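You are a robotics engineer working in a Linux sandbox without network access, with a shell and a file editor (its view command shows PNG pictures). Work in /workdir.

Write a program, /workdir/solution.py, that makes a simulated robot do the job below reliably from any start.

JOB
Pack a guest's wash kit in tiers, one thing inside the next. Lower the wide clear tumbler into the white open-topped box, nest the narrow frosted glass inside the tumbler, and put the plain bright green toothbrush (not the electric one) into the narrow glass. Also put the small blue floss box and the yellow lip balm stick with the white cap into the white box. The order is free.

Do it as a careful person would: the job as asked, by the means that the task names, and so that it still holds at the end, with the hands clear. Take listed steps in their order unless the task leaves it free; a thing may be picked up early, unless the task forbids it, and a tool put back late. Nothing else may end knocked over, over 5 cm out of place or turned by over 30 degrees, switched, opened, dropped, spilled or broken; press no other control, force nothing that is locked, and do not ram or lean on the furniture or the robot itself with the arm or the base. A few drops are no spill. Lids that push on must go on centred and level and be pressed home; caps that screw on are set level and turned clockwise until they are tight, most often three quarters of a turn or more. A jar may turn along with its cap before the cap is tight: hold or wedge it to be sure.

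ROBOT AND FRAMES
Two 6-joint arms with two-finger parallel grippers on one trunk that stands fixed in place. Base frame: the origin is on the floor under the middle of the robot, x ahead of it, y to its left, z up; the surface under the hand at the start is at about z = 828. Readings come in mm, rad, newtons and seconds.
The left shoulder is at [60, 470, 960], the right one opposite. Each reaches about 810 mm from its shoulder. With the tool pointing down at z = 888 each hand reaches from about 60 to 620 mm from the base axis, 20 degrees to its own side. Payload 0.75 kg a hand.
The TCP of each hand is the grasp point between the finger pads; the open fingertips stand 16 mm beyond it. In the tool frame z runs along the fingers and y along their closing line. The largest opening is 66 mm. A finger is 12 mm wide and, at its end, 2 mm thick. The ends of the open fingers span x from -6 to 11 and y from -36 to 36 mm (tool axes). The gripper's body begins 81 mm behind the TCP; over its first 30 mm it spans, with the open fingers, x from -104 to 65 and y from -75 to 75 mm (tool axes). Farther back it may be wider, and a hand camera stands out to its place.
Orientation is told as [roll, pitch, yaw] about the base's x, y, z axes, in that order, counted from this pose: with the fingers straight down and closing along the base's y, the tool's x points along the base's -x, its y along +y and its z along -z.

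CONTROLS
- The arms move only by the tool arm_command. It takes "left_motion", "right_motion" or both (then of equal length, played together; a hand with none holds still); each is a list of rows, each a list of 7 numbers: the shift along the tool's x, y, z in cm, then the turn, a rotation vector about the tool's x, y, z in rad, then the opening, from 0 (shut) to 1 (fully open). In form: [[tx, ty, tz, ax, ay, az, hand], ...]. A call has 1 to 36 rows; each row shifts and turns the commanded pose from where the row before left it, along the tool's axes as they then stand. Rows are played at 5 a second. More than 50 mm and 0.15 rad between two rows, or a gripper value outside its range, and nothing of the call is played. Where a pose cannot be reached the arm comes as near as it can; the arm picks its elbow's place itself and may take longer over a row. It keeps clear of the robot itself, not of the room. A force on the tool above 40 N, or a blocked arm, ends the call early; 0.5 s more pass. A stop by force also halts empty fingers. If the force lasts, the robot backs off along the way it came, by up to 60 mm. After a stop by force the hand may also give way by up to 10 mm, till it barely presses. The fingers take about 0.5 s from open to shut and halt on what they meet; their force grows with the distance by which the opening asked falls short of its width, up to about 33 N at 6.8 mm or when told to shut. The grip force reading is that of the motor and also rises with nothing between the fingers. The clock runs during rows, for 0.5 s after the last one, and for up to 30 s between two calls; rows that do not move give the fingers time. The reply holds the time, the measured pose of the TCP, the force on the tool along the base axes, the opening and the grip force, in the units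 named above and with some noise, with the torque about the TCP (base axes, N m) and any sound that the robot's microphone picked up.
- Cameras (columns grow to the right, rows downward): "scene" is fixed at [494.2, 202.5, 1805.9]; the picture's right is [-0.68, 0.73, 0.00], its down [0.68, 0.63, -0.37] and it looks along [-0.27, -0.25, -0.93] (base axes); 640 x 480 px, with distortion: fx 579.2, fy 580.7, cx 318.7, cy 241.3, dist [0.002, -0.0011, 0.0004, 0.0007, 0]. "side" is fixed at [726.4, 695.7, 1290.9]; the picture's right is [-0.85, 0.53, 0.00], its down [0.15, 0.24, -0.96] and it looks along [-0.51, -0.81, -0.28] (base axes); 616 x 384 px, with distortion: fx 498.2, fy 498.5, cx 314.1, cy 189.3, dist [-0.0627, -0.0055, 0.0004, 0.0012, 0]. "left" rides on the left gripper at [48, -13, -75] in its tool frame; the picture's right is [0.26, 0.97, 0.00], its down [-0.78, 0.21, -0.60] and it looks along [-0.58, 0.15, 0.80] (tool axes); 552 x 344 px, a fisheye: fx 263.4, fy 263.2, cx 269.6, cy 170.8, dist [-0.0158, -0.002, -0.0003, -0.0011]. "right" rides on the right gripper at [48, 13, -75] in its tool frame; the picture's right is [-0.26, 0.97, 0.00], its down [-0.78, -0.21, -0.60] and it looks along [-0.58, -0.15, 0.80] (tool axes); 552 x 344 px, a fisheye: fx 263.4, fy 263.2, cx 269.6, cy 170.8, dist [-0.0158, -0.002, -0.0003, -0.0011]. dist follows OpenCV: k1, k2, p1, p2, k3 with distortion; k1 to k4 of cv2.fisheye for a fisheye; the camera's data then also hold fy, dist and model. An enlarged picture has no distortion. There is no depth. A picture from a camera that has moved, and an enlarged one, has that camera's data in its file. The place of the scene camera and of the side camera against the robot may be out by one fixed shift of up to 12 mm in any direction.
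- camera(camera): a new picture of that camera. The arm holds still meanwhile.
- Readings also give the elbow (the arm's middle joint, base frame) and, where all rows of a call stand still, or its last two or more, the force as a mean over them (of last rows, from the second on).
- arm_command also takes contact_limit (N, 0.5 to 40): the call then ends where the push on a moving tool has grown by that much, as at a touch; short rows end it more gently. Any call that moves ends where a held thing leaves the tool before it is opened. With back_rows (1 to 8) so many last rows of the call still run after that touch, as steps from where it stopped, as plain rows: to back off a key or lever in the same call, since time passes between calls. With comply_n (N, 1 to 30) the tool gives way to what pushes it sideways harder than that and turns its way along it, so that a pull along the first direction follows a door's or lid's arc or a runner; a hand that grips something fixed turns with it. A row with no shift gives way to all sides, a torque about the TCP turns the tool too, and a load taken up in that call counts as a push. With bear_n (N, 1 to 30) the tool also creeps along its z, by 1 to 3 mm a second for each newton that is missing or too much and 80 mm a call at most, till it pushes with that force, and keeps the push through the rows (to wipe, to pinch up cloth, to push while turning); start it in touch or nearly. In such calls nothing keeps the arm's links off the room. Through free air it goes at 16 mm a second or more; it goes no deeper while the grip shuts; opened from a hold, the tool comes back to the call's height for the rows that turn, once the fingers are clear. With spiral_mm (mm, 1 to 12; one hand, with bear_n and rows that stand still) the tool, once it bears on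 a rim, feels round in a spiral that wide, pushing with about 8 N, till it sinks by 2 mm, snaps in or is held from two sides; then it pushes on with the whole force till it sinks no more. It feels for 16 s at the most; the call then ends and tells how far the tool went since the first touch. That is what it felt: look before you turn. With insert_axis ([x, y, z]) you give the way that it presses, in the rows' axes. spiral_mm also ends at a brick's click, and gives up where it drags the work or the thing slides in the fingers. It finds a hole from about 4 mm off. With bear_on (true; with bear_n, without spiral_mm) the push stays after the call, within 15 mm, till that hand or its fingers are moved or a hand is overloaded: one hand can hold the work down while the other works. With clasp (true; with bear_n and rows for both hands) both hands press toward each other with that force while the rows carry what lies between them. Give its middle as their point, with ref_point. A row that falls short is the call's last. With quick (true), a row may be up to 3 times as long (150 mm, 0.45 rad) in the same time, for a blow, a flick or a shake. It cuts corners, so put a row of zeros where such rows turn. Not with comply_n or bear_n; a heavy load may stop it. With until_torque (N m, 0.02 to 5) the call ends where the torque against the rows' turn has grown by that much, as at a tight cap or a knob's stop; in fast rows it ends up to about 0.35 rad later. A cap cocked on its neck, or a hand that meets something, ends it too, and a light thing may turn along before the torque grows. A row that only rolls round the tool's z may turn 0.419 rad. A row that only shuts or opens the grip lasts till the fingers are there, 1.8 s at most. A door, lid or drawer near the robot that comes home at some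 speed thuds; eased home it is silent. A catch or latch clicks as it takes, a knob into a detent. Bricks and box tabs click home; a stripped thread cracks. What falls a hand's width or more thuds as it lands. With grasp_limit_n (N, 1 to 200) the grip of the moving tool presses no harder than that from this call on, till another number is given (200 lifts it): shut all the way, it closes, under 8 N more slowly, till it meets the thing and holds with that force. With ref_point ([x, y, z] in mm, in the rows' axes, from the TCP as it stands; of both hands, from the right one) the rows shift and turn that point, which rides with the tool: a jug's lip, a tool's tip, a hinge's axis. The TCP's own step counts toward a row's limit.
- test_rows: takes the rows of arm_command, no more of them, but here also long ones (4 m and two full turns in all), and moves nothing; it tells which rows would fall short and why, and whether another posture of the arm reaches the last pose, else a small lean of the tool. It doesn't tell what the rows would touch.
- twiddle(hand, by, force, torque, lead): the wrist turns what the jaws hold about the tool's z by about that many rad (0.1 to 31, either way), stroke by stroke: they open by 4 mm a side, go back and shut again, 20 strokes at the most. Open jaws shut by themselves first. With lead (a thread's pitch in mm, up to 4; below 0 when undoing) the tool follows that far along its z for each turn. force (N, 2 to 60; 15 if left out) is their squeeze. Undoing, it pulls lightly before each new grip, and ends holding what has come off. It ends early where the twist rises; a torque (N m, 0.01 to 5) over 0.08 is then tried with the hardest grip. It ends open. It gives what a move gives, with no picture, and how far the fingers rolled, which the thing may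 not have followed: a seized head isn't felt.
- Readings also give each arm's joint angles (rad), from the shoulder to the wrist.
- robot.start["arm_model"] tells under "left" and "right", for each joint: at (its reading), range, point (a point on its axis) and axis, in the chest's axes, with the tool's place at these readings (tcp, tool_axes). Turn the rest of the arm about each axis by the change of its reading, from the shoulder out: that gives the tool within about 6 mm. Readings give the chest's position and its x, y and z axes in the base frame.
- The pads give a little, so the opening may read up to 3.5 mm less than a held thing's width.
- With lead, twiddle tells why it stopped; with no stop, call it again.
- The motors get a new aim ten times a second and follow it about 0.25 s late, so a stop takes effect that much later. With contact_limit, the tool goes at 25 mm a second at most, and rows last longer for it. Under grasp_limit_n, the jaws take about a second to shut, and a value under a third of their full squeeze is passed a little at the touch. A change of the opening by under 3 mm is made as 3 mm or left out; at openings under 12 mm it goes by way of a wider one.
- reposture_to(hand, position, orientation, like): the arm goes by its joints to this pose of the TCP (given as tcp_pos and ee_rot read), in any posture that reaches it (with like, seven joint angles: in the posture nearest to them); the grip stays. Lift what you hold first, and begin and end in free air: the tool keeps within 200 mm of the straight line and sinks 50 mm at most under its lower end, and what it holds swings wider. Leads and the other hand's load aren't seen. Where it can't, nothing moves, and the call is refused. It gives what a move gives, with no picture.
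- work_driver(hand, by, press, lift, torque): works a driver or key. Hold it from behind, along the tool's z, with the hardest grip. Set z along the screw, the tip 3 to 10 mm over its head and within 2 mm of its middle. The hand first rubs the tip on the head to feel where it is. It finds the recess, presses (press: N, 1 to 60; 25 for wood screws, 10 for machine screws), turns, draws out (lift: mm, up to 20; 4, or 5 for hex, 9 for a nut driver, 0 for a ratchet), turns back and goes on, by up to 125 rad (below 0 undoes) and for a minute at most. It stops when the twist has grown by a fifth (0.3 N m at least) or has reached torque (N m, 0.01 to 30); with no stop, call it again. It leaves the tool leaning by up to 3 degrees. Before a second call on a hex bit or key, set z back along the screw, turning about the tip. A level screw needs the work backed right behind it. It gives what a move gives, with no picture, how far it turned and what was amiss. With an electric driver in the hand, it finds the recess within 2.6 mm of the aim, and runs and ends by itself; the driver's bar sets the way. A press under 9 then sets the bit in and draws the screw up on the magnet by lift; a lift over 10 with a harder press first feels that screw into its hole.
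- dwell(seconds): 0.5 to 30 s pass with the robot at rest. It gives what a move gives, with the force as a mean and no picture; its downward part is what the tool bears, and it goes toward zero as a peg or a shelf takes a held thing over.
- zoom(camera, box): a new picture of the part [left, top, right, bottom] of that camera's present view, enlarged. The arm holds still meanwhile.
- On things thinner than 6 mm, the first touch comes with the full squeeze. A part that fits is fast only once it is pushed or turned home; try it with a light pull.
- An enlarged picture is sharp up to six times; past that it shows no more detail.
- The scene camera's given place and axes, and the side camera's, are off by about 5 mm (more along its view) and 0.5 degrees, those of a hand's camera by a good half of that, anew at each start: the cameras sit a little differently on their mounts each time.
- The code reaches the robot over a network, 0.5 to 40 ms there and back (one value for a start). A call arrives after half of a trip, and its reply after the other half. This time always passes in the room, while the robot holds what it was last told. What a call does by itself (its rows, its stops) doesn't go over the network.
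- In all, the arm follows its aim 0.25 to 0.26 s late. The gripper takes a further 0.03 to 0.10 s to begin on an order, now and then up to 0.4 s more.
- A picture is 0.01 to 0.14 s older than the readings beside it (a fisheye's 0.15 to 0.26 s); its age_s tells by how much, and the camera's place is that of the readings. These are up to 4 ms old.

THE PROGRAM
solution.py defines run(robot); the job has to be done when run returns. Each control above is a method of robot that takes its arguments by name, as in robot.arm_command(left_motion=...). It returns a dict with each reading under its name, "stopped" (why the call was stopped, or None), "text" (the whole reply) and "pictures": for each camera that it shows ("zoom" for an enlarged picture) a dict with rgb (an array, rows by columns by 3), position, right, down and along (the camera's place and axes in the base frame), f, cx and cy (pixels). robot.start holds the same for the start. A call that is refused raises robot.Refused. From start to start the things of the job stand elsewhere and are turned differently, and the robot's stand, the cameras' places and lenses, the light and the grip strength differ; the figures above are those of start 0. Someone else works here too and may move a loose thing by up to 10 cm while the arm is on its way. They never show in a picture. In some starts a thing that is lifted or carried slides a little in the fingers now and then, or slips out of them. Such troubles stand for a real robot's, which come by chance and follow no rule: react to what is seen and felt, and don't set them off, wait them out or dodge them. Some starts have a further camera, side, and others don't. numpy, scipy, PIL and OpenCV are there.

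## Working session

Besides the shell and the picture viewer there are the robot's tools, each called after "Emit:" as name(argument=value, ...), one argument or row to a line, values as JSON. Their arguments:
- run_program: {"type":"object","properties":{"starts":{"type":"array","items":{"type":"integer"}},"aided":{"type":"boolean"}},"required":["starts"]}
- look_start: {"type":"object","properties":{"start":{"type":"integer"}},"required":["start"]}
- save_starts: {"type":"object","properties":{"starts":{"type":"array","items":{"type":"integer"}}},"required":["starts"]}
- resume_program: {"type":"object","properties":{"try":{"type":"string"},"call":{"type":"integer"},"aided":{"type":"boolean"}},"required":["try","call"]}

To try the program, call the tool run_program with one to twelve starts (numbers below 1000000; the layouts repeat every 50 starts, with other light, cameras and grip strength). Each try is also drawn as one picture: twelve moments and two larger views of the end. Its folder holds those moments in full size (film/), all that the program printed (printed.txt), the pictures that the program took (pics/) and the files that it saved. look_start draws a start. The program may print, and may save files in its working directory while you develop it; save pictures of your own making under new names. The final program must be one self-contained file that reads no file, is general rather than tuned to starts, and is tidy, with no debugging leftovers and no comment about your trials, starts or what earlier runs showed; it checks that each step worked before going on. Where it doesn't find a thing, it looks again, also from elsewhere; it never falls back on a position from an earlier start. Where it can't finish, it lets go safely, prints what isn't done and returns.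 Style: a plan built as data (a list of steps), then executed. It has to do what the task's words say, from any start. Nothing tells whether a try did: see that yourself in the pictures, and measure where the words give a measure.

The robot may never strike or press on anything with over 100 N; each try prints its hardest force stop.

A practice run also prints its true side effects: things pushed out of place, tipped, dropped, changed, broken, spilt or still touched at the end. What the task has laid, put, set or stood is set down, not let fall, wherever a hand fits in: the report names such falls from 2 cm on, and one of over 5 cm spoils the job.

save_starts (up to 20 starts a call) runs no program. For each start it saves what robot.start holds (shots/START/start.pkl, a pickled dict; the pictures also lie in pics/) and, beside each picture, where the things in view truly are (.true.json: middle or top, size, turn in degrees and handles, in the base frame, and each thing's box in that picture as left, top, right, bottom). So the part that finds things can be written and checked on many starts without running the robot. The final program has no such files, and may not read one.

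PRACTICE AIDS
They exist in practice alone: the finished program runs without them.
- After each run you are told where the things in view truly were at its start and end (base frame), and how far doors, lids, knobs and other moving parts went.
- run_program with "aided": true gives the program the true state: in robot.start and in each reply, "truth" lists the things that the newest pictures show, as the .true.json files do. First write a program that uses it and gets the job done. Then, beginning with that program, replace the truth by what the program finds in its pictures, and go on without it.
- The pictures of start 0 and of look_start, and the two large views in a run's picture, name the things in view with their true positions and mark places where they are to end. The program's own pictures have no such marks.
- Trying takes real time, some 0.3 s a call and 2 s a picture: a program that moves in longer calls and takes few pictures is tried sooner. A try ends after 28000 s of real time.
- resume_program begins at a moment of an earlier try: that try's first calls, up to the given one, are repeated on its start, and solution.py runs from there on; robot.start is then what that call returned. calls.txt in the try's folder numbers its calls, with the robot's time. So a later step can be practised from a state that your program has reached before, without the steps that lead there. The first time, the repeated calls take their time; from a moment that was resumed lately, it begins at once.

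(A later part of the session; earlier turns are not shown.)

```bash
cd /workdir; cat src/p6_plan.py
```

```text
# ---------------------------------------------------------------- grips and ways

LIFT, OVER = 35.0, 16.0
SKIM = {"box": 12.0, "tumbler": 17.0, "glass": 17.0, "floss": 20.0, "balm": 20.0, "brush": 30.0}    # how high each is carried
RELAY = 7.0


@dataclass(frozen=True)
class Grips:
    """Ways to hold a thing by a part of one width."""
    poses: np.ndarray    # of the hand in the thing's frame
    cost: np.ndarray
    turns: np.ndarray    # that leave the thing the same
    width: float
    force: float
    ready: float         # the opening to take the thing with

    @property
    def loose(self):
        """The opening to let go with."""
        return max(self.width + 6, 15)

    def at(self, poses):
        """The hand for each of the thing's poses, each turn and each grip."""
        return poses[:, None, None] @ self.turns[:, None] @ self.poses


def grips_of(name, spots, leans, turns, width, force, ready, best_lean=0.0, past=5.0, frame=UPRIGHT):
    """Grips with the pads at the (x, y, z, yaw, cost) spots of a frame and the fingertips `past` them."""
    index, lean = combos(range(len(spots)), leans)
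    x, y, z, yaw, cost = np.array(spots, float)[index.astype(int)].T
    poses = frame @ shift(x, y, z) @ pointing(yaw * DEG, lean * DEG) @ shift(-3.5, 0, past - FINGERTIP)
    clear = clearance(hand_body(ready), poses, [(name, UPRIGHT)]) > 3
    cost = cost + ((np.abs(lean) - best_lean) / 45) ** 2
    return Grips(poses[clear], cost[clear], spin(Z, np.arange(turns) * 2 * np.pi / turns), width, force, ready)


def usual_grips():
    walls = [(0, 48, 0), (0, -48, 0), (73, 0, 90), (-73, 0, 90)]
    slant = np.arange(-60, 61, 10)
    return {
        "box": [grips_of("box", [(x, y, z, yaw + flip, abs(x) / 40 + (z - 104) / 3) for x, y, yaw in walls
                                 for flip in (0, 180) for z in (104, 110)], np.arange(-10, 71, 10), 1, 4, 200, 25)],
        "tumbler": [grips_of("tumbler", [(0, y, 73, 0, 0) for y in (-38.5, 38.5)], np.arange(-20, 41, 10), 24, 3, 200, 29)],
        "glass": [grips_of("glass", [(0, 0, 89, 0, 0), (0, 0, 95, 0, 0.7)], np.arange(-10, 71, 10), 24, 50, 22, WIDEST)],
        "floss": [grips_of("floss", [(0, 0, 44, 0, 0)], slant, 2, 18, 14, 44),
                  grips_of("floss", [(0, 0, 39, 90, 1)], np.arange(-70, 71, 10), 2, 45, 14, WIDEST, past=4)],
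        "balm": [grips_of("balm", [(0, 0, 58, 0, 0)], slant, 24, 18, 14, 44)],
        "brush": [grips_of("brush", [(0, 0, z, 0, 0) for z in (125, 138)], np.r_[-110:-39:10, 40:111:10], 24, 9, 25, 35, 80, 3)],
    }


def fallen_grips():
    face, steep = shift(z=25) @ spin(X, np.pi / 2), np.arange(-30, 31, 15)
    return {
        "glass": [grips_of("glass", [(0, 0, 62, 0, 0)], [-70, -60, -50, 50, 60, 70], 24, 48, 22, WIDEST, 60, 12)],
        "floss": [grips_of("floss", [(0, 0, 0, yaw + flip, 1) for flip in (0, 180)], steep, 2, width, 14, WIDEST,
                           past=3, frame=face) for yaw, width in ((90, 45), (0, 50))],
        "balm": [grips_of("balm", [(0, 0, 40, 0, 1)], np.r_[-120:-74:15, 75:121:15], 24, 18, 14, 38, 90, 3)],
    }


GRIPS, FALLEN_GRIPS = usual_grips(), fallen_grips()


def holds_for(name, things):
    """Each hand with each set of grips that may suit a thing as it rests."""
    return itertools.product(HANDS, GRIPS[name] + ([] if stands(things[name]) else FALLEN_GRIPS.get(name, [])))


@dataclass
class Step:
    """Set a thing down at one of the targets, given in its holder's frame or, without a holder, on the counter."""
    name: str
    holder: str
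    targets: np.ndarray
    costs: np.ndarray
    words: str

    def poses(self, things):
        return things[self.holder] @ self.targets if self.holder else self.targets


def packing(name, end):
    """The step that packs a thing, with the tumbler at this end (1 or -1) of the box."""
    holder = HOLDERS[name]
    if name == "tumbler":
        targets, costs = shift([26.0 * end]), [0]
    elif name == "floss":    # tipped a little, so that its foot goes to a side while the hand stays in the middle
        along, side, high = combos([-43], [-1, 1], [3, 6, 9])
        targets, costs = shift(along * end, 21 * side, high) @ spin(X, 10 * DEG * side), high / 6
    elif name == "balm":
        along, side = combos([-56, -49, -42, -35, -28], [-3, 0, 3])
        targets, costs = shift(along * end, side), 0 * side
    else:
        targets, costs = shift([0.0]), [0]
    return Step(name, holder, shift(z=KINDS[holder].floor) @ targets, np.array(costs, float),
                f"put the {KINDS[name].title} into the {KINDS[holder].title}")


def setting(name, pose, words):
    return Step(name, None, pose[None], np.zeros(1), words)


def homing(home):
    off, way, yaw = combos([3, 17, 31], np.arange(105, 256, 25) * DEG, np.arange(-18, 19, 9) * DEG)
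    targets = shift(off * np.cos(way), off * np.sin(way)) @ home @ spin(Z, yaw)
    return Step("box", None, targets, (off / 28) ** 2 + (yaw / 0.27) ** 2, "put the white box back")


@dataclass
class Move:
    """One hand takes a thing and sets it down at a target."""
    step: Step
    hand: str
    grips: Grips
    grip: np.ndarray     # the hand in the thing's frame as it is taken
    target: np.ndarray
    cost: float
    path: np.ndarray = None
    retries: int = 0

    @property
    def name(self):
        return self.step.name


def inside(name, things, holder=None):
    """Whether a thing's middle is within its holder's walls and its foot is down between them."""
    holder = holder or HOLDERS.get(name)
    if holder not in things or name not in things:
        return False
    kind, pose = KINDS[holder], invert(things[holder]) @ things[name]
    middle = (pose @ KINDS[name].middle)[:2, 3]
    within = np.hypot(*middle) < kind.half[0] + 2 if kind.round else (np.abs(middle) < kind.half).all()
    return bool(within and -10 < pose[Z, 3] < kind.height / 2)


def holders_of(name):
    return [HOLDERS[name], *holders_of(HOLDERS[name])] if name in HOLDERS else []


def rise_of(name, pose, things):
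    """How far a thing at this pose is lifted straight up before it is free."""
    tops = [things[holder][Z, 3] + KINDS[holder].height for holder in holders_of(name)
            if inside(name, {**things, name: pose}, holder)]
    return max([SKIM[name]] + [top + OVER - pose[Z, 3] for top in tops])


def contents(name, things):
    held = [other for other, holder in HOLDERS.items() if holder == name and inside(other, things)]
    return held + [inner for other in held for inner in contents(other, things)]


def apart_from(things, *names):
    return [(name, pose) for name, pose in things.items() if name not in names]


def tightness(gap, least=2.0):
    return np.where(gap > least, 12 / np.maximum(gap, least), np.inf)


def resting(name, pose, holder, things):
    """How a thing comes to rest that is let go at this pose."""
    level = things[holder][Z, 3] + KINDS[holder].floor if holder else COUNTER
    if stands(pose):
        return shift(z=level) @ flat(place_of(pose))
    return shift(z=level - apply(pose, BODIES[name].points)[:, Z].min()) @ pose


def after(move, things):
    """Where the things are once a move is made."""
    change = resting(move.name, move.target, move.step.holder, things) @ invert(things[move.name])
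    return {**things, **{name: change @ things[name] for name in [move.name] + contents(move.name, things)}}


@dataclass
class Load:
    """What a hand moves with: its opening and, if it holds a thing, that thing's name and pose in the hand."""
    opening: float
    name: str = None
    pose: np.ndarray = None


class Planner:
    """Chooses grips, ways and places. With `caution` at 1 it leaves room for what later pictures will correct."""

    def __init__(self, belief, counter, caution, failures=()):
        self.belief, self.counter, self.caution = belief, counter, caution
        self.failures = failures    # (name, hand, its pose) of the grips that have led to trouble

    def strain(self, hand, poses, rise):
        """The cost of reaching these poses and the ones `rise` above them."""
        arm = self.belief.arms[hand]
        low, high = (self.belief.joints(hand, shift(z=z) @ poses) for z in (0, rise))
        slack = np.minimum(arm.slack(low), arm.slack(high))
        stretch = np.maximum(arm.EASY_BEND - high[..., 2], 0)
        cost = 0.12 / np.maximum(slack + 0.08, 0.01) + 26 * stretch ** 2 + 150 * np.maximum(stretch - 0.37, 0) ** 2
        return np.where(slack > 0.1 * self.caution - 0.07, cost, np.inf)

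    def crowding(self, cost, poses, opening, others, on_counter=True):
        """The cost with that added of what the hand comes close to on its way straight down."""
        gap = np.full(cost.shape, 40.0)
        for z in (0, 12, 30, 55):
            left = np.isfinite(cost) & (gap > 1.2)
            gap[left] = np.minimum(gap[left], clearance(hand_body(opening), shift(z=z) @ poses[left], others,
                                                        self.counter if on_counter else None))
        return cost + tightness(gap, 1.2 + 1.6 * self.caution)

    def taking(self, name, hand, grips, things):
        """The cost of taking a thing by each grip, and the turn for it."""
        poses = grips.at(things[name][None])[0]
        cost = self.strain(hand, poses, rise_of(name, things[name], things)) + grips.cost
        failed = [pose for *who, pose in self.failures if who == [name, hand]]
        cost = cost + sum(2.0 * (extent(step_of(invert(pose) @ poses)) < 130) for pose in failed)
        cost = self.crowding(cost, poses, grips.ready, apart_from(things, name))
        return cost.min(0), cost.argmin(0)

    def leaving(self, step, hand, grips, things, cost=0.0):
        """The cost of setting a thing down, for each of the step's targets, each turn and each grip."""
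        targets, others = step.poses(things), apart_from(things, step.name, *contents(step.name, things))
        gap = clearance(BODIES[step.name], shift(z=9) @ targets, others)
        snug = tightness(np.maximum(gap, 0) + 4 if step.holder else gap, 3)
        poses = grips.at(targets)
        cost = cost + (step.costs + snug)[:, None, None] + self.strain(hand, poses, rise_of(step.name, targets[0], things))
        in_the_way = [(name, pose) for name, pose in others if not (name in SMALL and inside(name, things))]
        return self.crowding(cost, poses, grips.loose, in_the_way)

    def move(self, step, things):
        """The best way for one hand to do a step, or None."""
        found, name = [], step.name
        for hand, grips in holds_for(name, things):
            take, turn = self.taking(name, hand, grips, things)
            total = self.leaving(step, hand, grips, things, take)
            for n in np.flatnonzero(np.isfinite(total.min((0, 1)))):
                k, t = np.unravel_index(total[..., n].argmin(), total.shape[:2])
                first, target = grips.turns[turn[n]], step.poses(things)[k] @ grips.turns[t]
                found.append(Move(step, hand, grips, first @ grips.poses[n], target @ invert(first), total[k, t, n]))
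        best = None
        for move in sorted(found, key=lambda move: move.cost)[:6]:
            if best and best.cost <= move.cost:
                break
            start, end = (shift(z=rise_of(name, pose, things)) @ pose @ move.grip for pose in (things[name], move.target))
            toll, move.path = self.route(move.hand, start, end, things, Load(move.grips.width, name, invert(move.grip)))
            move.cost += toll
            best = move if move.cost < (best.cost if best else np.inf) else best
        return best

    def gaps(self, hand, path, things, load, ends):
        """The room around a hand and its load along a path. Less is asked of it near the lanes above the ends."""
        poses, name = self.belief.tool(hand, self.belief.arms[hand].forward(path)), load.name
        others = apart_from(things, name, *contents(name, things))
        gaps = clearance(hand_body(round(load.opening)), poses, others, self.counter)
        if name:
            carried = poses @ load.pose
            if name == "box":    # it hangs from one wall
                if carried[:, Z, Z].min() < np.cos(8 * DEG) or np.abs(np.diff(path, axis=0)).max() > 0.4:
                    return np.full(len(path), -np.inf)
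                sag = (45 if abs(invert(load.pose)[Y, Y]) < 0.7 else 16) if contents(name, things) else 8
                carried[:, Z, 3] = np.maximum(carried[:, Z, 3] - sag, COUNTER)
            gaps = np.minimum(gaps, clearance(BODIES[name], carried, others, self.counter))
        astray = np.min([extent(step_of(invert(shift(z=poses[:, Z, 3] - T[Z, 3]) @ T) @ poses)) for T in ends], 0)
        return np.where(astray > 8, gaps + np.clip(12 - 0.2 * astray, 0, 12), 40)

    def route(self, hand, start, end, things, load):
        """A clear way from one pose to the other, as (cost, joint readings or None). The box stays as low as it can."""
        is_box, best = load.name == "box", (-np.inf, np.inf, None)
        for extra in (0, 25, 55, 90, 140, 200):
            for swerve in (0, 45, 90, 135) if is_box else [None]:
                path = self.path(hand, start, end, extra, swerve)
                gap = self.gaps(hand, path, things, load, (start, end)).min()
                merit = min(gap, 24) - (0.07 if load.name else 0.03) * extra - 0.01 * (swerve or 0)
                if gap > 2.0 + 6 * self.caution and merit > best[0]:
                    best = merit, 0.025 * extra + is_box * (0.015 * extra + 16 * (extra > 25)), path
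                if gap > 24:
                    return best[1:]
            if is_box and best[2] is not None:
                break
        return best[1:]

    def low_way(self, hand, start, end, things, load):
        """Joint readings that take a load toward a higher pose, just above the counter, as far as there is ample room."""
        arm = self.belief.arms[hand]
        poses = self.belief.tool(hand, arm.forward(np.linspace(*self.belief.joints(hand, np.stack([start, end])), 40)))
        poses[:, Z, 3] = start[Z, 3]
        path = self.belief.joints(hand, poses)
        fine = (self.gaps(hand, path, things, load, [start]) > 28) & (arm.slack(path) > min(0, arm.slack(path[0])) - 0.02)
        return path[:np.append(fine, False).argmin()]

    def path(self, hand, start, end, extra, swerve):
        """Up, across and down. With a swerve, the hand goes level and straight by way of a point that far before the far end."""
        arm, height = self.belief.arms[hand], max(start[Z, 3], end[Z, 3]) + extra
        lanes = [shift(z=np.linspace(0, height - T[Z, 3], 9)) @ T for T in (start, end)]
        up, down = (self.belief.joints(hand, lane, self.least_bend(hand, lane)) for lane in lanes)
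        across = np.linspace(up[-1], down[-1], 40)
        if swerve is not None:
            order = 1 if start[X, 3] < end[X, 3] else -1
            near, far = [lane[-1] for lane in lanes][::order]
            corner = shift(x=-swerve) @ far
            poses = np.vstack([blend(near, corner, np.linspace(0, 1, 30)), blend(corner, far, np.linspace(0, 1, 10))])
            across = self.belief.joints(hand, poses[::order], min(up[-1, 2], down[-1, 2], arm.LEAST_BEND))
        return np.clip(np.vstack([up, across, down[::-1]]), arm.LOW - 0.1, arm.HIGH + 0.07)

    def least_bend(self, hand, lane):
        """On the way up a stretched arm draws in."""
        bend = self.belief.joints(hand, lane[0])[2] + self.belief.mean[self.belief.slot[hand, "joints"]][2]
        return np.minimum(bend + 0.005 * (lane[:, Z, 3] - lane[0, Z, 3]), Kinematics.LEAST_BEND)

    def vantages(self, places, things):
        """The easiest (hand, pose) for a hand's camera to look down from each of these places that one reaches."""
        yaw, lean = combos(np.arange(0, 360, 15) * DEG, [-20 * DEG, -12 * DEG])
        for place in places:
            poses = [shift(*place) @ pointing(yaw, lean) @ shift(*-self.belief.mount[hand][:3, 3]) for hand in HANDS]
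            costs = np.array([self.crowding(self.strain(hand, T, 0), T, WIDEST, things.items()) for hand, T in zip(HANDS, poses)])
            side, best = np.unravel_index(costs.argmin(), costs.shape)
            if np.isfinite(costs[side, best]):
                yield HANDS[side], poses[side][best]

    def spots(self, name, things, upright=True):
        """Free places on the counter for a thing to stand, or to rest as it does now, and the cost of each."""
        pose, kind = things[name], KINDS[name]
        stance = spin(Z, place_of(pose)[2]) if upright else shift(*-(pose @ kind.middle)[:2, 3], -COUNTER) @ pose
        yaws = [0] if kind.round and upright else np.arange(-90, 91, 15 if upright else 30) * DEG
        places = np.stack(combos(np.arange(240, 641, 20), np.arange(-380, 481, 20), yaws), 1)
        poses = shift(z=COUNTER) @ flat(places) @ stance
        foot = BODIES[name].points[apply(stance, BODIES[name].points)[:, Z] < 6]
        room = self.counter.at(self.counter.room, apply(poses, foot)).min(1)
        places, poses, room = places[room > 8], poses[room > 8], room[room > 8]
        apart = clearance(BODIES[name], poses, apart_from(things, name, *contents(name, things)))
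        brink = np.clip(self.counter.front + 130 - places[:, X], 0, None) / (35 if kind.round else 100)
        return poses[apart > 16], (tightness(np.minimum(apart, room + 12)) + brink)[apart > 16]

    def aside(self, name, things, lane=()):
        """The step that sets a thing on any free place that is also clear of the box at the poses of this lane."""
        poses, costs = self.spots(name, things, name != "brush")
        costs = costs + np.linalg.norm(poses[:, :2, 3] - things[name][:2, 3], axis=1) / 100
        free = np.flatnonzero(clearance(BODIES[name], poses, [("box", pose) for pose in lane]) > 28)
        best = free[np.argsort(costs[free])[:150]]
        return Step(name, None, poses[best], costs[best], f"set the {KINDS[name].title} aside")

    def clearing(self, step, things):
        """Moves that take aside what stands in the box's way and then move the box, or None."""
        load = {name: things[name] for name in ["box", *contents("box", things)]}
        alone, plan, onward = self.move(step, load), [], None
        if alone is None:
            return None
        lane = self.belief.tool(alone.hand, self.belief.arms[alone.hand].forward(alone.path[9:-8:3])) @ invert(alone.grip)
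        lane[:, Z, 3] = COUNTER
        for name, pose in apart_from(things, *load):
            if clearance(BODIES["box"], lane[2:], [(name, pose)]).min() < 12 and not (onward and onward.cost < alone.cost + 6):
                aside = self.aside(name, things, lane)
                move = len(aside.targets) and self.move(aside, things)
                if not move:
                    return None
                plan, things = plan + [move], after(move, things)
                onward = self.move(step, things)
        return onward and plan + [onward]

    def relay(self, step, things, upright=True):
        """Moves that do a step by way of a place on the counter, or None."""
        name = step.name
        spots, cost = self.spots(name, things, upright)
        way = sum(np.linalg.norm(spots[:, :2, 3] - T[:2, 3], axis=1) for T in (things[name], step.poses(things)[0]))
        cost = 2 * cost + way / 400
        if not upright:    # a thing that lies needs room around it for a leaning hand
            cost += 600 / np.min([BODIES[other].distance(apply(invert(T), (spots @ KINDS[name].middle)[:, :3, 3]))
                                  for other, T in apart_from(things, name)], 0).clip(20, 150)
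        there, on = np.full((2, len(spots)), np.inf)
        for hand, grips in holds_for(name, things):
            ends = np.array([self.taking(name, hand, grips, things)[0],
                             self.leaving(step, hand, grips, things, grips.cost).min((0, 1))])
            used = np.isfinite(ends).any(0)
            if used.any():
                turns = grips.turns[::max(1, len(grips.turns) // 12), None]
                strain = self.strain(hand, spots[:, None, None] @ turns @ grips.poses[used], LIFT).min(1)
                there, on = np.minimum([there, on], (strain + ends[:, None, used]).min(2))
        fallen = not upright and name != "brush"
        for spot in distinct(spots, cost + there + (0 if fallen else on), 5):
            move = self.move(setting(name, spot, f"move the {KINDS[name].title} to where it is easier to take"), things)
            onward = move and self.moves(step, after(move, things), 1 if fallen else 0)
            if onward:
                return [move] + onward
        return None

    def moves(self, step, things, relays=2):
        """One move that does a step, or more where that is easier; or None."""
        move = self.move(step, things)
        if move and move.cost < 13:
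            return [move]
        options = [move and [move], step.name == "box" and self.clearing(step, things),
                   relays and self.relay(step, things, step.name != "brush")]
        best = min(filter(None, options), key=price, default=None)
        if best is None and relays > 1 and not stands(things[step.name]) and step.name != "brush":
            return self.relay(step, things, False)
        return best

    def rehearse(self, steps, things, limit):
        """The moves for these steps, or None where there are none under this price."""
        plan = []
        for done, step in enumerate(steps, 1):
            moves = self.moves(step, things)
            if not moves or price(plan + moves) + 7 * (len(steps) - done) > limit:
                return None
            for move in moves:
                plan, things = plan + [move], after(move, things)
        return plan

    def filling(self, stations, name, end, things):
        """Roughly, the cost of packing a thing while the box stands at each of the stations."""
        step, best = packing(name, end), np.full(len(stations), np.inf)
        model = {"box": UPRIGHT, "tumbler": packing("tumbler", end).targets[0]}
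        for grips in GRIPS[name]:
            poses = grips.at(step.poses(model))
            costs = np.zeros(poses.shape[:3]) + step.costs[:, None, None]
            fit = self.crowding(costs, poses, grips.loose, apart_from(model, name), False)
            k, t, n = np.nonzero(np.isfinite(fit) & (fit == fit.min(0)) & (fit < fit.min() + 3))
            for hand in HANDS if len(n) else ():
                take = np.minimum(self.taking(name, hand, grips, things)[0], RELAY + grips.cost)
                strain = self.strain(hand, stations[:, None] @ poses[k, t, n], rise_of(name, step.poses(model)[0], model))
                best = np.minimum(best, (strain + fit[k, t, n] + take[n]).min(1))
        return best

    def stations(self, things, home, todo):
        """Places for the box to be filled at, the best first, as (pose or None for where it is, the tumbler's end)."""
        poses, base = self.spots("box", things)
        grips, carry = GRIPS["box"][0], np.full(len(poses), np.inf)
        for hand in HANDS:
            take = np.minimum(self.taking("box", hand, grips, things)[0], RELAY + grips.cost)
            carry = np.minimum(carry, (self.strain(hand, poses[:, None] @ grips.poses, SKIM["box"]) + take).min(1))
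        base = np.append(0, base + 4 + 2 * carry + np.linalg.norm(poses[:, :2, 3] - home[:2, 3], axis=1) / 150)
        poses, options = np.concatenate([things["box"][None], poses]), []
        for end in [tumbler_end(things)] if inside("tumbler", things) else (1, -1):
            cost = base.copy()
            for name, count in (("floss", 4000), ("balm", 800), ("tumbler", 500), ("glass", 300)):
                if name in todo:
                    cost[1 + np.argsort(cost[1:])[count:]] = np.inf
                    left = np.isfinite(cost)
                    extra = self.filling(poses[left], name, end, things)
                    if name == "glass":
                        extra = np.minimum(extra, self.filling(home[None], name, end, things) + 1)
                    cost[left] += extra
            options += [(cost[i], i, end) for i in distinct(poses, cost, 8, True)]
        return [(poses[i] if i else None, end) for _, i, end in sorted(options)]

    def plan(self, things, home, todo):
        """The list of steps that pack these things, or None. The box is filled where the hands reach down into it."""
        best, stations = None, self.stations(things, home, todo) if set(todo) - {"brush"} else [(None, 1)]
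        for tried, (station, end) in enumerate(stations, 1):
            fetch = [] if station is None else [setting("box", station, "bring the white box within reach")]
            back = [] if station is None and at_home(things["box"], home) else [homing(home)]
            for late in [("brush",), ("glass", "brush")][:1 + bool(back and "glass" in todo)]:
                steps = (fetch + [packing(name, end) for name in todo if name not in late] + back
                         + [packing(name, end) for name in todo if name in late])
                moves = self.rehearse(steps, things, np.inf if best is None else price(best))
                best = best if moves is None else moves
            if best is not None and tried >= (3 if all(move.cost < 14 for move in best) else 10):
                break
        return best and [move.step for move in best]


def price(moves):
    return sum(move.cost + 4 for move in moves)


def distinct(poses, cost, count, indices=False):
    """The cheapest few poses that differ clearly from each other."""
    cost, picked = cost.copy(), []
    while len(picked) < count and np.isfinite(cost).any():
        picked.append(cost.argmin())
        change = step_of(invert(poses[picked[-1]]) @ poses) * [1, 1, 1, 100, 100, 100]
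        cost[np.linalg.norm(change, axis=1) < 45 + 6 * len(picked)] = np.inf
    return picked if indices else poses[picked]


def tumbler_end(things):
    return 1 if (invert(things["box"]) @ things["tumbler"])[X, 3] > 0 else -1


def at_home(box, home):
    x, y, yaw = place_of(invert(home) @ box)
    return np.hypot(x, y) < 41 and abs(yaw) < 24 * DEG
```

```bash
cd /workdir; cat src/p7_arm.py
```

```text
# ---------------------------------------------------------------- moving

class Arm:
    """Moves one hand to true poses, and makes up for the sag and the friction of its joints."""

    def __init__(self, robot, belief, hand):
        self.robot, self.belief, self.hand, self.model = robot, belief, hand, belief.arms[hand]
        self.command, self.opening = belief.read[hand], WIDEST
        self.inch_below = 0.0                       # the bend of the elbow under which the arm goes by inches
        self.sense = np.zeros(6)                    # the way that each joint last moved
        self.lag = np.tile([0.0, 1.0], (6, 1))      # each joint's offset, and its friction as a share of the usual
        self.doubt = np.tile(np.diag([0.008, 0.2]) ** 2, (6, 1, 1))

    @property
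    def pose(self):
        return self.belief.tool(self.hand)

    @property
    def joints(self):
        return self.model.inverse(self.belief.read[self.hand])

    @property
    def width(self):
        return self.belief.opening[self.hand]

    def usual(self, q):
        """The usual sag and friction of the joints in this posture."""
        reach = self.model.lever(q)
        return (np.array([0, -10 + 42 * reach, 3, 0, 0, 0]) / 1000, np.array([3.5, 5 + 38 * reach, 13, 3, 7, 4]) / 1000)

    def learn(self, drift):
        sag, friction = self.usual(self.joints)
        slopes = np.stack([np.ones(6), -self.sense * friction], 1)
        self.doubt[:, 0, 0] += drift ** 2
        spread_ = np.einsum("jab,jb->ja", self.doubt, slopes)
        gain = spread_ / ((spread_ * slopes).sum(1, keepdims=True) + 0.002 ** 2)
        surprise = self.joints - self.model.inverse(self.command) - sag - (self.lag * slopes).sum(1)
        self.lag += gain * surprise[:, None]
        self.doubt -= gain[:, :, None] * spread_[:, None, :]

    def play(self, poses, **options):
        """Command these poses, one a row."""
        before = np.concatenate([self.command[None], poses[:-1]])
        steps = np.vstack([np.tile(step / count, (count, 1)) for step in step_of(invert(before) @ poses)
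                           for count in [int(extent(step) / 42) + 1]])
        for part in np.array_split(steps, (len(steps) - 1) // 36 + 1):
            rows = [[*(step[:3] / 10).tolist(), *step[3:].tolist(), self.opening / WIDEST] for step in part]
            reply = self.robot.arm_command(**{self.hand + "_motion": rows}, **options)
            self.belief.note(reply)
            self.command = functools.reduce(np.matmul, nudge(part), self.command)
            if reply["stopped"]:
                self.command, self.sense = self.belief.read[self.hand], np.zeros(6)
                self.doubt[:, 0, 0] += 0.01 ** 2
                raise (Overload if "force" in reply["stopped"] else Trouble)(f"the {self.hand} arm {reply['stopped']}")

    def follow(self, path, pace, touching=False):
        """Go through these joint readings, at most `pace` mm a row. A stretched arm that is stopped goes on by inches."""
        for tries_left in (2, 1, 0):
            try:
                return self.pass_through(path, pace, touching)
            except Overload:
                if not tries_left or self.joints[2] > self.model.EASY_BEND + 0.2:
                    raise
                self.inch_below = max(self.inch_below, self.joints[2] + 0.15)
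                path = path[np.abs(path - self.joints).max(1).argmin():]

    def pass_through(self, path, pace, touching):
        path = np.vstack([self.joints, path])
        poses = self.model.forward(path)
        length = np.cumsum(np.append(0, extent(step_of(invert(poses[:-1]) @ poses[1:])) + 1e-6))
        count = int(length[-1] / pace * np.pi / 2) + 2
        calls = count // 30 + 1
        ease = 0.5 - 0.5 * np.cos(np.linspace(0, np.pi, count // calls + 1))
        for call in range(calls):
            way = np.stack([np.interp((call + ease) / calls * length[-1], length, joint) for joint in path.T], 1)
            stages = [stage for before, q in zip(way, way[1:]) for stage in self.stages(before, q)]
            for first in range(0, len(stages), 32):
                aims = [self.aim(*stage) for stage in stages[first:first + 32]]
                self.play(self.model.forward(np.array(aims + aims[-1:])))
            if not touching:
                self.learn(0.002 + 0.01 * np.abs(way[-1] - way[0]).max())

    def stages(self, before, q):
        """The rows for one step, as (joints, their change, those that rest).

        By inches, shoulder and elbow take turns, the one that lifts first, so that their friction does not add up.
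        """
        change = q - before
        if min(before[2], q[2]) > self.inch_below:
            return [(q, change, [])]
        count, rows = int(max(abs(change[1]) / 0.01, abs(change[2]) / 0.02)) + 1, []
        first, second = (1, 2) if change[1] < change[2] else (2, 1)
        for point in np.linspace(before, q, count + 1)[1:]:
            halfway = point - change / count * (np.arange(6) == second)
            rows += [(halfway, np.sign(change), [second])] * 2 + [(point, np.sign(change), [first])] * 2
        return rows

    def aim(self, q, change, resting_joints):
        """The command that brings the joints to q."""
        self.sense = np.clip(self.sense + change / 0.002, -1, 1)
        self.sense[resting_joints] = 0
        sag, friction = self.usual(q)
        return q - sag - self.lag[:, 0] + 0.9 * self.sense * friction * self.lag[:, 1]

    def glide(self, pose, pace=14.0, touching=False):
        """Go straight to a pose, or as near as the joints allow."""
        path = self.belief.joints(self.hand, blend(self.pose, pose, np.linspace(0, 1, 9)[1:]), 0.3)
        self.follow(np.clip(path, self.model.LOW - 0.15, self.model.HIGH + 0.08), pace, touching)

    def settle(self, pose, beyond=0.0, pace=14.0):
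        """Go straight to a pose, and correct until a point this far below the TCP is where it should be."""
        point = invert(pose) @ shift(z=-beyond) @ pose
        for _ in range(4):
            self.glide(pose, pace)
            miss = ((self.pose - pose) @ point)[:3, 3]
            if np.linalg.norm(miss) < 1.6 and np.linalg.norm(step_of(invert(pose) @ self.pose)[3:]) < 1.2 * DEG:
                break
        if np.hypot(*miss[:2]) > 6.5 or abs(miss[Z]) > 9:
            raise Trouble(f"the {self.hand} hand does not get to its aim")

    def lower(self, pose, stage, landing=False):
        """Go down to a pose in stages until the hand no longer follows. Returns how far it stays above the pose."""
        start, give = self.pose, 4.5 if landing else 7.0
        count = int(max(start[Z, 3] - pose[Z, 3], 0) / stage) + 1
        for aim in blend(start, pose, np.arange(1, count + 1) / count):
            self.glide(aim, touching=True)
            height = self.pose[Z, 3]
            if height - aim[Z, 3] > give:
                if landing:
                    break
                self.glide(shift(z=-5) @ aim, touching=True)
                if height - self.pose[Z, 3] < 2.5:
                    break
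            if not landing:
                self.learn(0.004)
        return self.pose[Z, 3] - pose[Z, 3]

    def set_fingers(self, opening, **options):
        self.opening = opening
        self.doubt[:, 0, 0] += 0.005 ** 2
        self.play(np.stack([self.command] * 3), **options)
```

```bash
cd /workdir; sed -n 1,290p src/p8_job.py
```

```text
# ---------------------------------------------------------------- looking

SEARCH = (180, -440), (780, 540)
SIDE = {"left": 1, "right": -1}
UNSEEN = Sighting(0.0, 0.0, 0, 0.0, 0.0)


def parked(hand):
    return shift(300, 480 * SIDE[hand], 1140) @ pointing(0)


def lookouts(hand):
    """Poses from which a hand's camera sees the counter, each from another side."""
    side = SIDE[hand]
    views = (300, 250, 1130, -45, 0, 0), (300, 40, 1100, 5, -5, 10), (440, 200, 1100, -80, 5, 15), (320, 330, 1120, 0, -10, 0)
    return [shift(x, y * side, z) @ pointing(yaw * side * DEG, lean * DEG) @ spin(X, roll * side * DEG)
            for x, y, z, yaw, lean, roll in views]


def on_level(mm, degrees):
    """The doubt about a thing that rests on a known level."""
    return spread((mm, mm, 0), (0, 0, degrees))


class Eyes:
    """Keeps the belief true to the pictures."""

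    def __init__(self, robot, belief, counter):
        self.robot, self.belief, self.counter, self.scene = robot, belief, counter, None
        for hand in HANDS:
            belief.fit(belief.take(hand, robot.start["pictures"][hand]), ["fingers"])

    def view(self, camera):
        view = self.belief.take(camera, self.robot.camera(camera=camera)["pictures"][camera])
        if camera == "scene":
            self.scene = view
        return view

    def zoom(self, name, pose):
        """An enlarged scene picture of a thing at this pose, or None where that lies outside the view."""
        scene, kind = self.scene, KINDS[name]
        point = apply(invert(self.belief.eye(scene)), (pose @ kind.middle)[None, :3, 3])[0]
        pixel, size = scene.project(point), np.array([scene.width, scene.height])
        if not scene.shows(pixel, -15):
            return None
        half = size / size[0] * max(54, 1.4 * (kind.radius + 30) * scene.lens["f"] / point[Z])
        middle = np.clip(pixel, half, size - half)
        box = [int(v) for v in (*(middle - half), *(middle + half))]
        return self.belief.take("scene", self.robot.zoom(camera="scene", box=box)["pictures"]["zoom"])

    def search(self, view, name, kind, low, high):
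        """Likely poses of a thing on the counter, where no other thing is."""
        others = apart_from(self.belief.things(), name)
        found = scan(view, self.belief.eye(view), kind, low, high, COUNTER, self.belief.walls(view, name))
        return [(share, pose) for share, pose in found if share > 0.4 and clearance(BODIES[name], pose[None], others)[0] > -1.5]

    def adopt(self, view, name, poses, support=0.0):
        """Note a thing at that one of the poses which the view bears out best. Returns whether it bears out any."""
        belief = self.belief
        before = best = belief.state()
        for pose in poses:
            if name == "box" and belief.last.get(name, pose)[:3, X] @ pose[:3, X] < 0:    # it keeps the way round that it had
                pose = pose @ spin(Z, np.pi)
            things = {**belief.things(), name: pose}
            holder = next((holder for holder in holders_of(name) if inside(name, things, holder)), None)
            belief.put(name, resting(name, pose, holder, things) if holder else pose, on_level(30, 15), holder)
            sighting = belief.fit(view, [name], hunt=False)[name]
            if sighting.seen and sighting.support > support:
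                best, support = belief.state(), sighting.support
            belief.restore(before)
        belief.restore(best)
        if "box" in belief.anchors and "home" not in belief.anchors:
            belief.mark_home()
        return best is not before

    def likeliest(self, name, kind, low, high):
        """Search the scene picture, and the likely places again in enlarged ones. Returns (share matched, pose, view)."""
        likely, close = self.search(self.scene, name, kind, low, high), []
        for share, pose in likely[:4]:
            view = self.zoom(name, pose) if share > likely[0][0] - 0.15 else None
            if view:
                middle = (pose @ kind.middle)[:2, 3]
                close += [(*item, view) for item in self.search(view, name, kind, middle - 12, middle + 12)]
        return max(close, key=lambda item: item[0], default=(0, None, None))

    def accept(self, name, share, pose, view, margin=0.0):
        """Adopt a match. A weak one, as of a thing that is partly out of sight, has to fit almost wherever it shows."""
        return share > 0.5 and self.adopt(view, name, [pose], 0.0 if share > KINDS[name].proof + margin else 0.85)

    def find(self, name, low=SEARCH[0], high=SEARCH[1]):
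        """Look for a thing with the scene camera. A glass that is not found standing may lie, either way round."""
        if not self.accept(name, *self.likeliest(name, KINDS[name], low, high)) and name == "glass":
            share, pose, view = self.likeliest(name, LYING_GLASS, low, high)
            if share > LYING_GLASS.proof:
                middle = shift(*(pose @ LYING_GLASS.middle)[:3, 3])
                self.adopt(view, name, [pose, middle @ spin(Z, np.pi) @ invert(middle) @ pose], 0.8)

    def find_from(self, hand):
        """Look for the lost things in a hand's picture. A find counts unless the scene camera sees that place empty."""
        view = self.view(hand)
        self.belief.fit(view, list(self.belief.things()))
        for name in self.belief.lost():
            before, found = self.belief.state(), self.search(view, name, KINDS[name], *SEARCH)
            if found and self.accept(name, *found[0], view, 0.1) and self.closely(name).missing:
                self.belief.restore(before)
        self.counter.add(view, self.belief.eye(view), self.belief.things())

    def refit(self, view, name):
        """How a thing shows in a view, allowing for a nudge."""
        sighting = self.belief.fit(view, [name])[name]
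        if not sighting.seen and sighting.clear > 0.25:
            before = self.belief.state()
            self.belief.loosen(name, spread(6, 8) if self.belief.anchors[name].bearer in HANDS else on_level(6, 6))
            second = self.belief.fit(view, [name])[name]
            if second.seen and second.support > 0.7:
                return second
            self.belief.restore(before)
        return sighting

    def closely(self, name):
        """How a thing shows in an enlarged scene picture."""
        view = self.zoom(name, self.belief.pose(name))
        return self.refit(view, name) if view else UNSEEN

    def tinted(self, name, camera):
        """Whether a thing's colour shows in the mouth of what holds it."""
        holder = self.belief.anchors[name].bearer
        if name not in COLOURS or holder not in KINDS:
            return False
        view, points = self.view(camera), BODIES[holder].points
        mouth = points[points[:, Z] == KINDS[holder].height] * [0.9, 0.9, 1]
        pixels = view.project(apply(invert(self.belief.eye(view)) @ self.belief.pose(holder), mouth))
        mask = cv2.fillConvexPoly(np.zeros_like(view.wood), hull_of(pixels), 1.0)
        return (view.cue_at(COLOURS[name], np.argwhere(mask)[:, ::-1]) > 0.5).sum() > 12

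    def audit(self):
        """Take a scene picture and forget the things on the counter that have gone from their places."""
        view, standing = self.view("scene"), self.belief.borne_by(None)
        for name in standing:
            pose = self.belief.pose(name)
            share = view.match(outline_of(name, pose), invert(self.belief.eye(view)) @ pose[None], 2.5)[0]
            if share < 0.6 and self.closely(name).missing:
                self.belief.forget(name)
        return [name for name in standing if name not in self.belief.anchors]

    def glance(self, hand, *names):
        """Look with a hand's camera, and with the scene camera where in doubt. Returns the things that were seen."""
        view, seen = self.view(hand), []
        for name, first in self.belief.fit(view, list(self.belief.things())).items():
            named, standing = name in names, name in self.belief.borne_by(None)
            doubted = not first.seen or name == "box" if named else standing and first.missing
            second = self.closely(name) if doubted else UNSEEN
            if named and not first.seen and not second.seen and not (standing and second.missing):
                first = self.refit(view, name)
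            if first.seen or second.seen:
                seen.append(name)
            elif standing and (second.missing or named and first.missing):
                self.give_up(name)
        return seen

    def give_up(self, name):
        """Forget where a thing is, so that it is looked for anew."""
        self.belief.forget(name)
        raise Trouble(f"the {KINDS[name].title} is not where it was")


# ---------------------------------------------------------------- the job

ATTEMPTS, FAILURES, SEARCHES = 16, 4, 2    # the most: plans made, failed moves of one thing, vain searches
CARRYING, FREE = 20.0, 34.0    # mm a row


class Job:
    def __init__(self, robot):
        self.belief, self.counter, self.failures = Belief(robot.start), Counter(), []
        self.eyes, self.planner = Eyes(robot, self.belief, self.counter), Planner(self.belief, self.counter, 0, self.failures)
        self.arms = {hand: Arm(robot, self.belief, hand) for hand in HANDS}
        self.held = None       # the move whose thing is in a hand
        self.origin = None     # where that thing was taken from
        self.mapped = False    # whether the hands' cameras have looked over the counter
        self.vain_searches = 0

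    def load(self, hand):
        """What a hand carries. The box sags in the fingers, but rights itself as it is set down."""
        arm = self.arms[hand]
        for name in self.belief.borne_by(hand):
            return Load(arm.width, name, invert(self.held.grip) if name == "box" else invert(arm.pose) @ self.belief.pose(name))
        return Load(arm.width)

    def route(self, hand, start, end):
        return self.planner.route(hand, start, end, self.belief.things(), self.load(hand))[1]

    def travel(self, hand, pose, *watched):
        """Go to a pose by a clear way, with a look at the watched things shortly before it."""
        arm = self.arms[hand]
        path, pace = self.route(hand, arm.pose, pose), CARRYING if self.belief.borne_by(hand) else FREE
        if path is None:
            raise Trouble(f"the {hand} hand has no clear way")
        left = np.linalg.norm(self.belief.tool(hand, arm.model.forward(path))[:, :3, 3] - pose[:3, 3], axis=1)
        split = np.argmax(left < 60)
        if watched and left[0] > 100:
            arm.follow(path[:split], pace)
            self.eyes.glance(hand, *watched)
            path = path[split:]
        arm.follow(path, pace)

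    def carry_low(self, hand, pose):
        """Take the held thing toward a higher pose just above the counter, where a fall does least harm."""
        arm = self.arms[hand]
        path = self.planner.low_way(hand, arm.pose, pose, self.belief.things(), self.load(hand))
        for count in range(len(path), 5, -3):
            if self.route(hand, self.belief.tool(hand, arm.model.forward(path[count - 1])), pose) is not None:
                arm.follow(path[:count], CARRYING)
                self.check_hold()
                return self.watch()

    def park(self, *hands):
        for hand in hands:
            if not self.belief.borne_by(hand) and np.linalg.norm((self.arms[hand].pose - parked(hand))[:3, 3]) > 50:
                self.travel(hand, parked(hand))

    def look_from(self, hand, pose):
        self.park(*set(HANDS) - {hand})
        if self.arms[hand].opening < WIDEST:
            self.arms[hand].set_fingers(WIDEST)
        self.travel(hand, pose)

    def look_over(self):
        """Find with the scene camera the things whose places are not known."""
        self.eyes.audit()
        for name in self.belief.lost():
            self.eyes.find(name)
        self.counter.add(self.eyes.scene, self.belief.eye(self.eyes.scene), self.belief.things())

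    def survey(self):
        """Find every thing, first with the scene camera and then with the hands'. The first survey also maps the counter."""
        belief = self.belief
        self.park(*HANDS)
        self.look_over()
        if self.held and belief.lost():
            self.eyes.find_from(self.held.hand)
        if self.held and belief.lost() and self.held.name != "box":    # the loaded arm may hide it
            self.travel(self.held.hand, shift(z=KINDS["box"].height + OVER) @ self.origin @ self.held.grip)
            self.look_over()
            self.eyes.find_from(self.held.hand)
        if not self.held and self.vain_searches < SEARCHES:
            near = [(*belief.last[name][:2, 3] + offset, COUNTER + 370) for name in belief.lost() if name in belief.last
                    for offset in ((-60, 60), (-60, -60))]
            usual = [(hand, pose) for hand in HANDS for pose in lookouts(hand)]
            for hand, pose in [*self.planner.vantages(near, belief.things()), *usual]:
                if not self.mapped or belief.lost():
                    self.look_from(hand, pose)
                    self.eyes.find_from(hand)
            self.park(*HANDS)
            self.mapped, self.vain_searches = True, self.vain_searches + bool(belief.lost())

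    def watch(self):
        for name in self.eyes.audit():
            raise Trouble(f"the {KINDS[name].title} is not where it was")

    def pick(self, move):
        """Take a thing, lift it, and make sure that it came along."""
        arm, belief, name = self.arms[move.hand], self.belief, move.name

        def above(z):
            return shift(z=z) @ belief.pose(name) @ move.grip

        rise = rise_of(name, belief.pose(name), belief.things())
        self.park(*set(HANDS) - {move.hand})
        self.watch()
        arm.set_fingers(move.grips.ready)
        self.travel(move.hand, above(max(rise, LIFT) + 4), name)
        if name == "brush":    # its handle looks the same when it is pushed along
            belief.loosen(name, on_level(12, 2))
        self.eyes.glance(move.hand, name)
        arm.settle(above(max(rise, LIFT) - 3))
        if name not in self.eyes.glance(move.hand, name):
            self.eyes.give_up(name)
        if arm.lower(above(0), 18) > 8:
            raise Trouble(f"the fingers met something above the {KINDS[name].title}")
        arm.settle(above(0))
        self.origin = belief.pose(name)
        arm.set_fingers(0, grasp_limit_n=move.grips.force)
        if not max(0.8, move.grips.width - 6) < arm.width < move.grips.width + 3.5:
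            arm.set_fingers(move.grips.ready)
            belief.forget(name)
            raise Trouble(f"the fingers missed the {KINDS[name].title}")
        belief.put(name, self.origin, spread(2, 3), move.hand)
```

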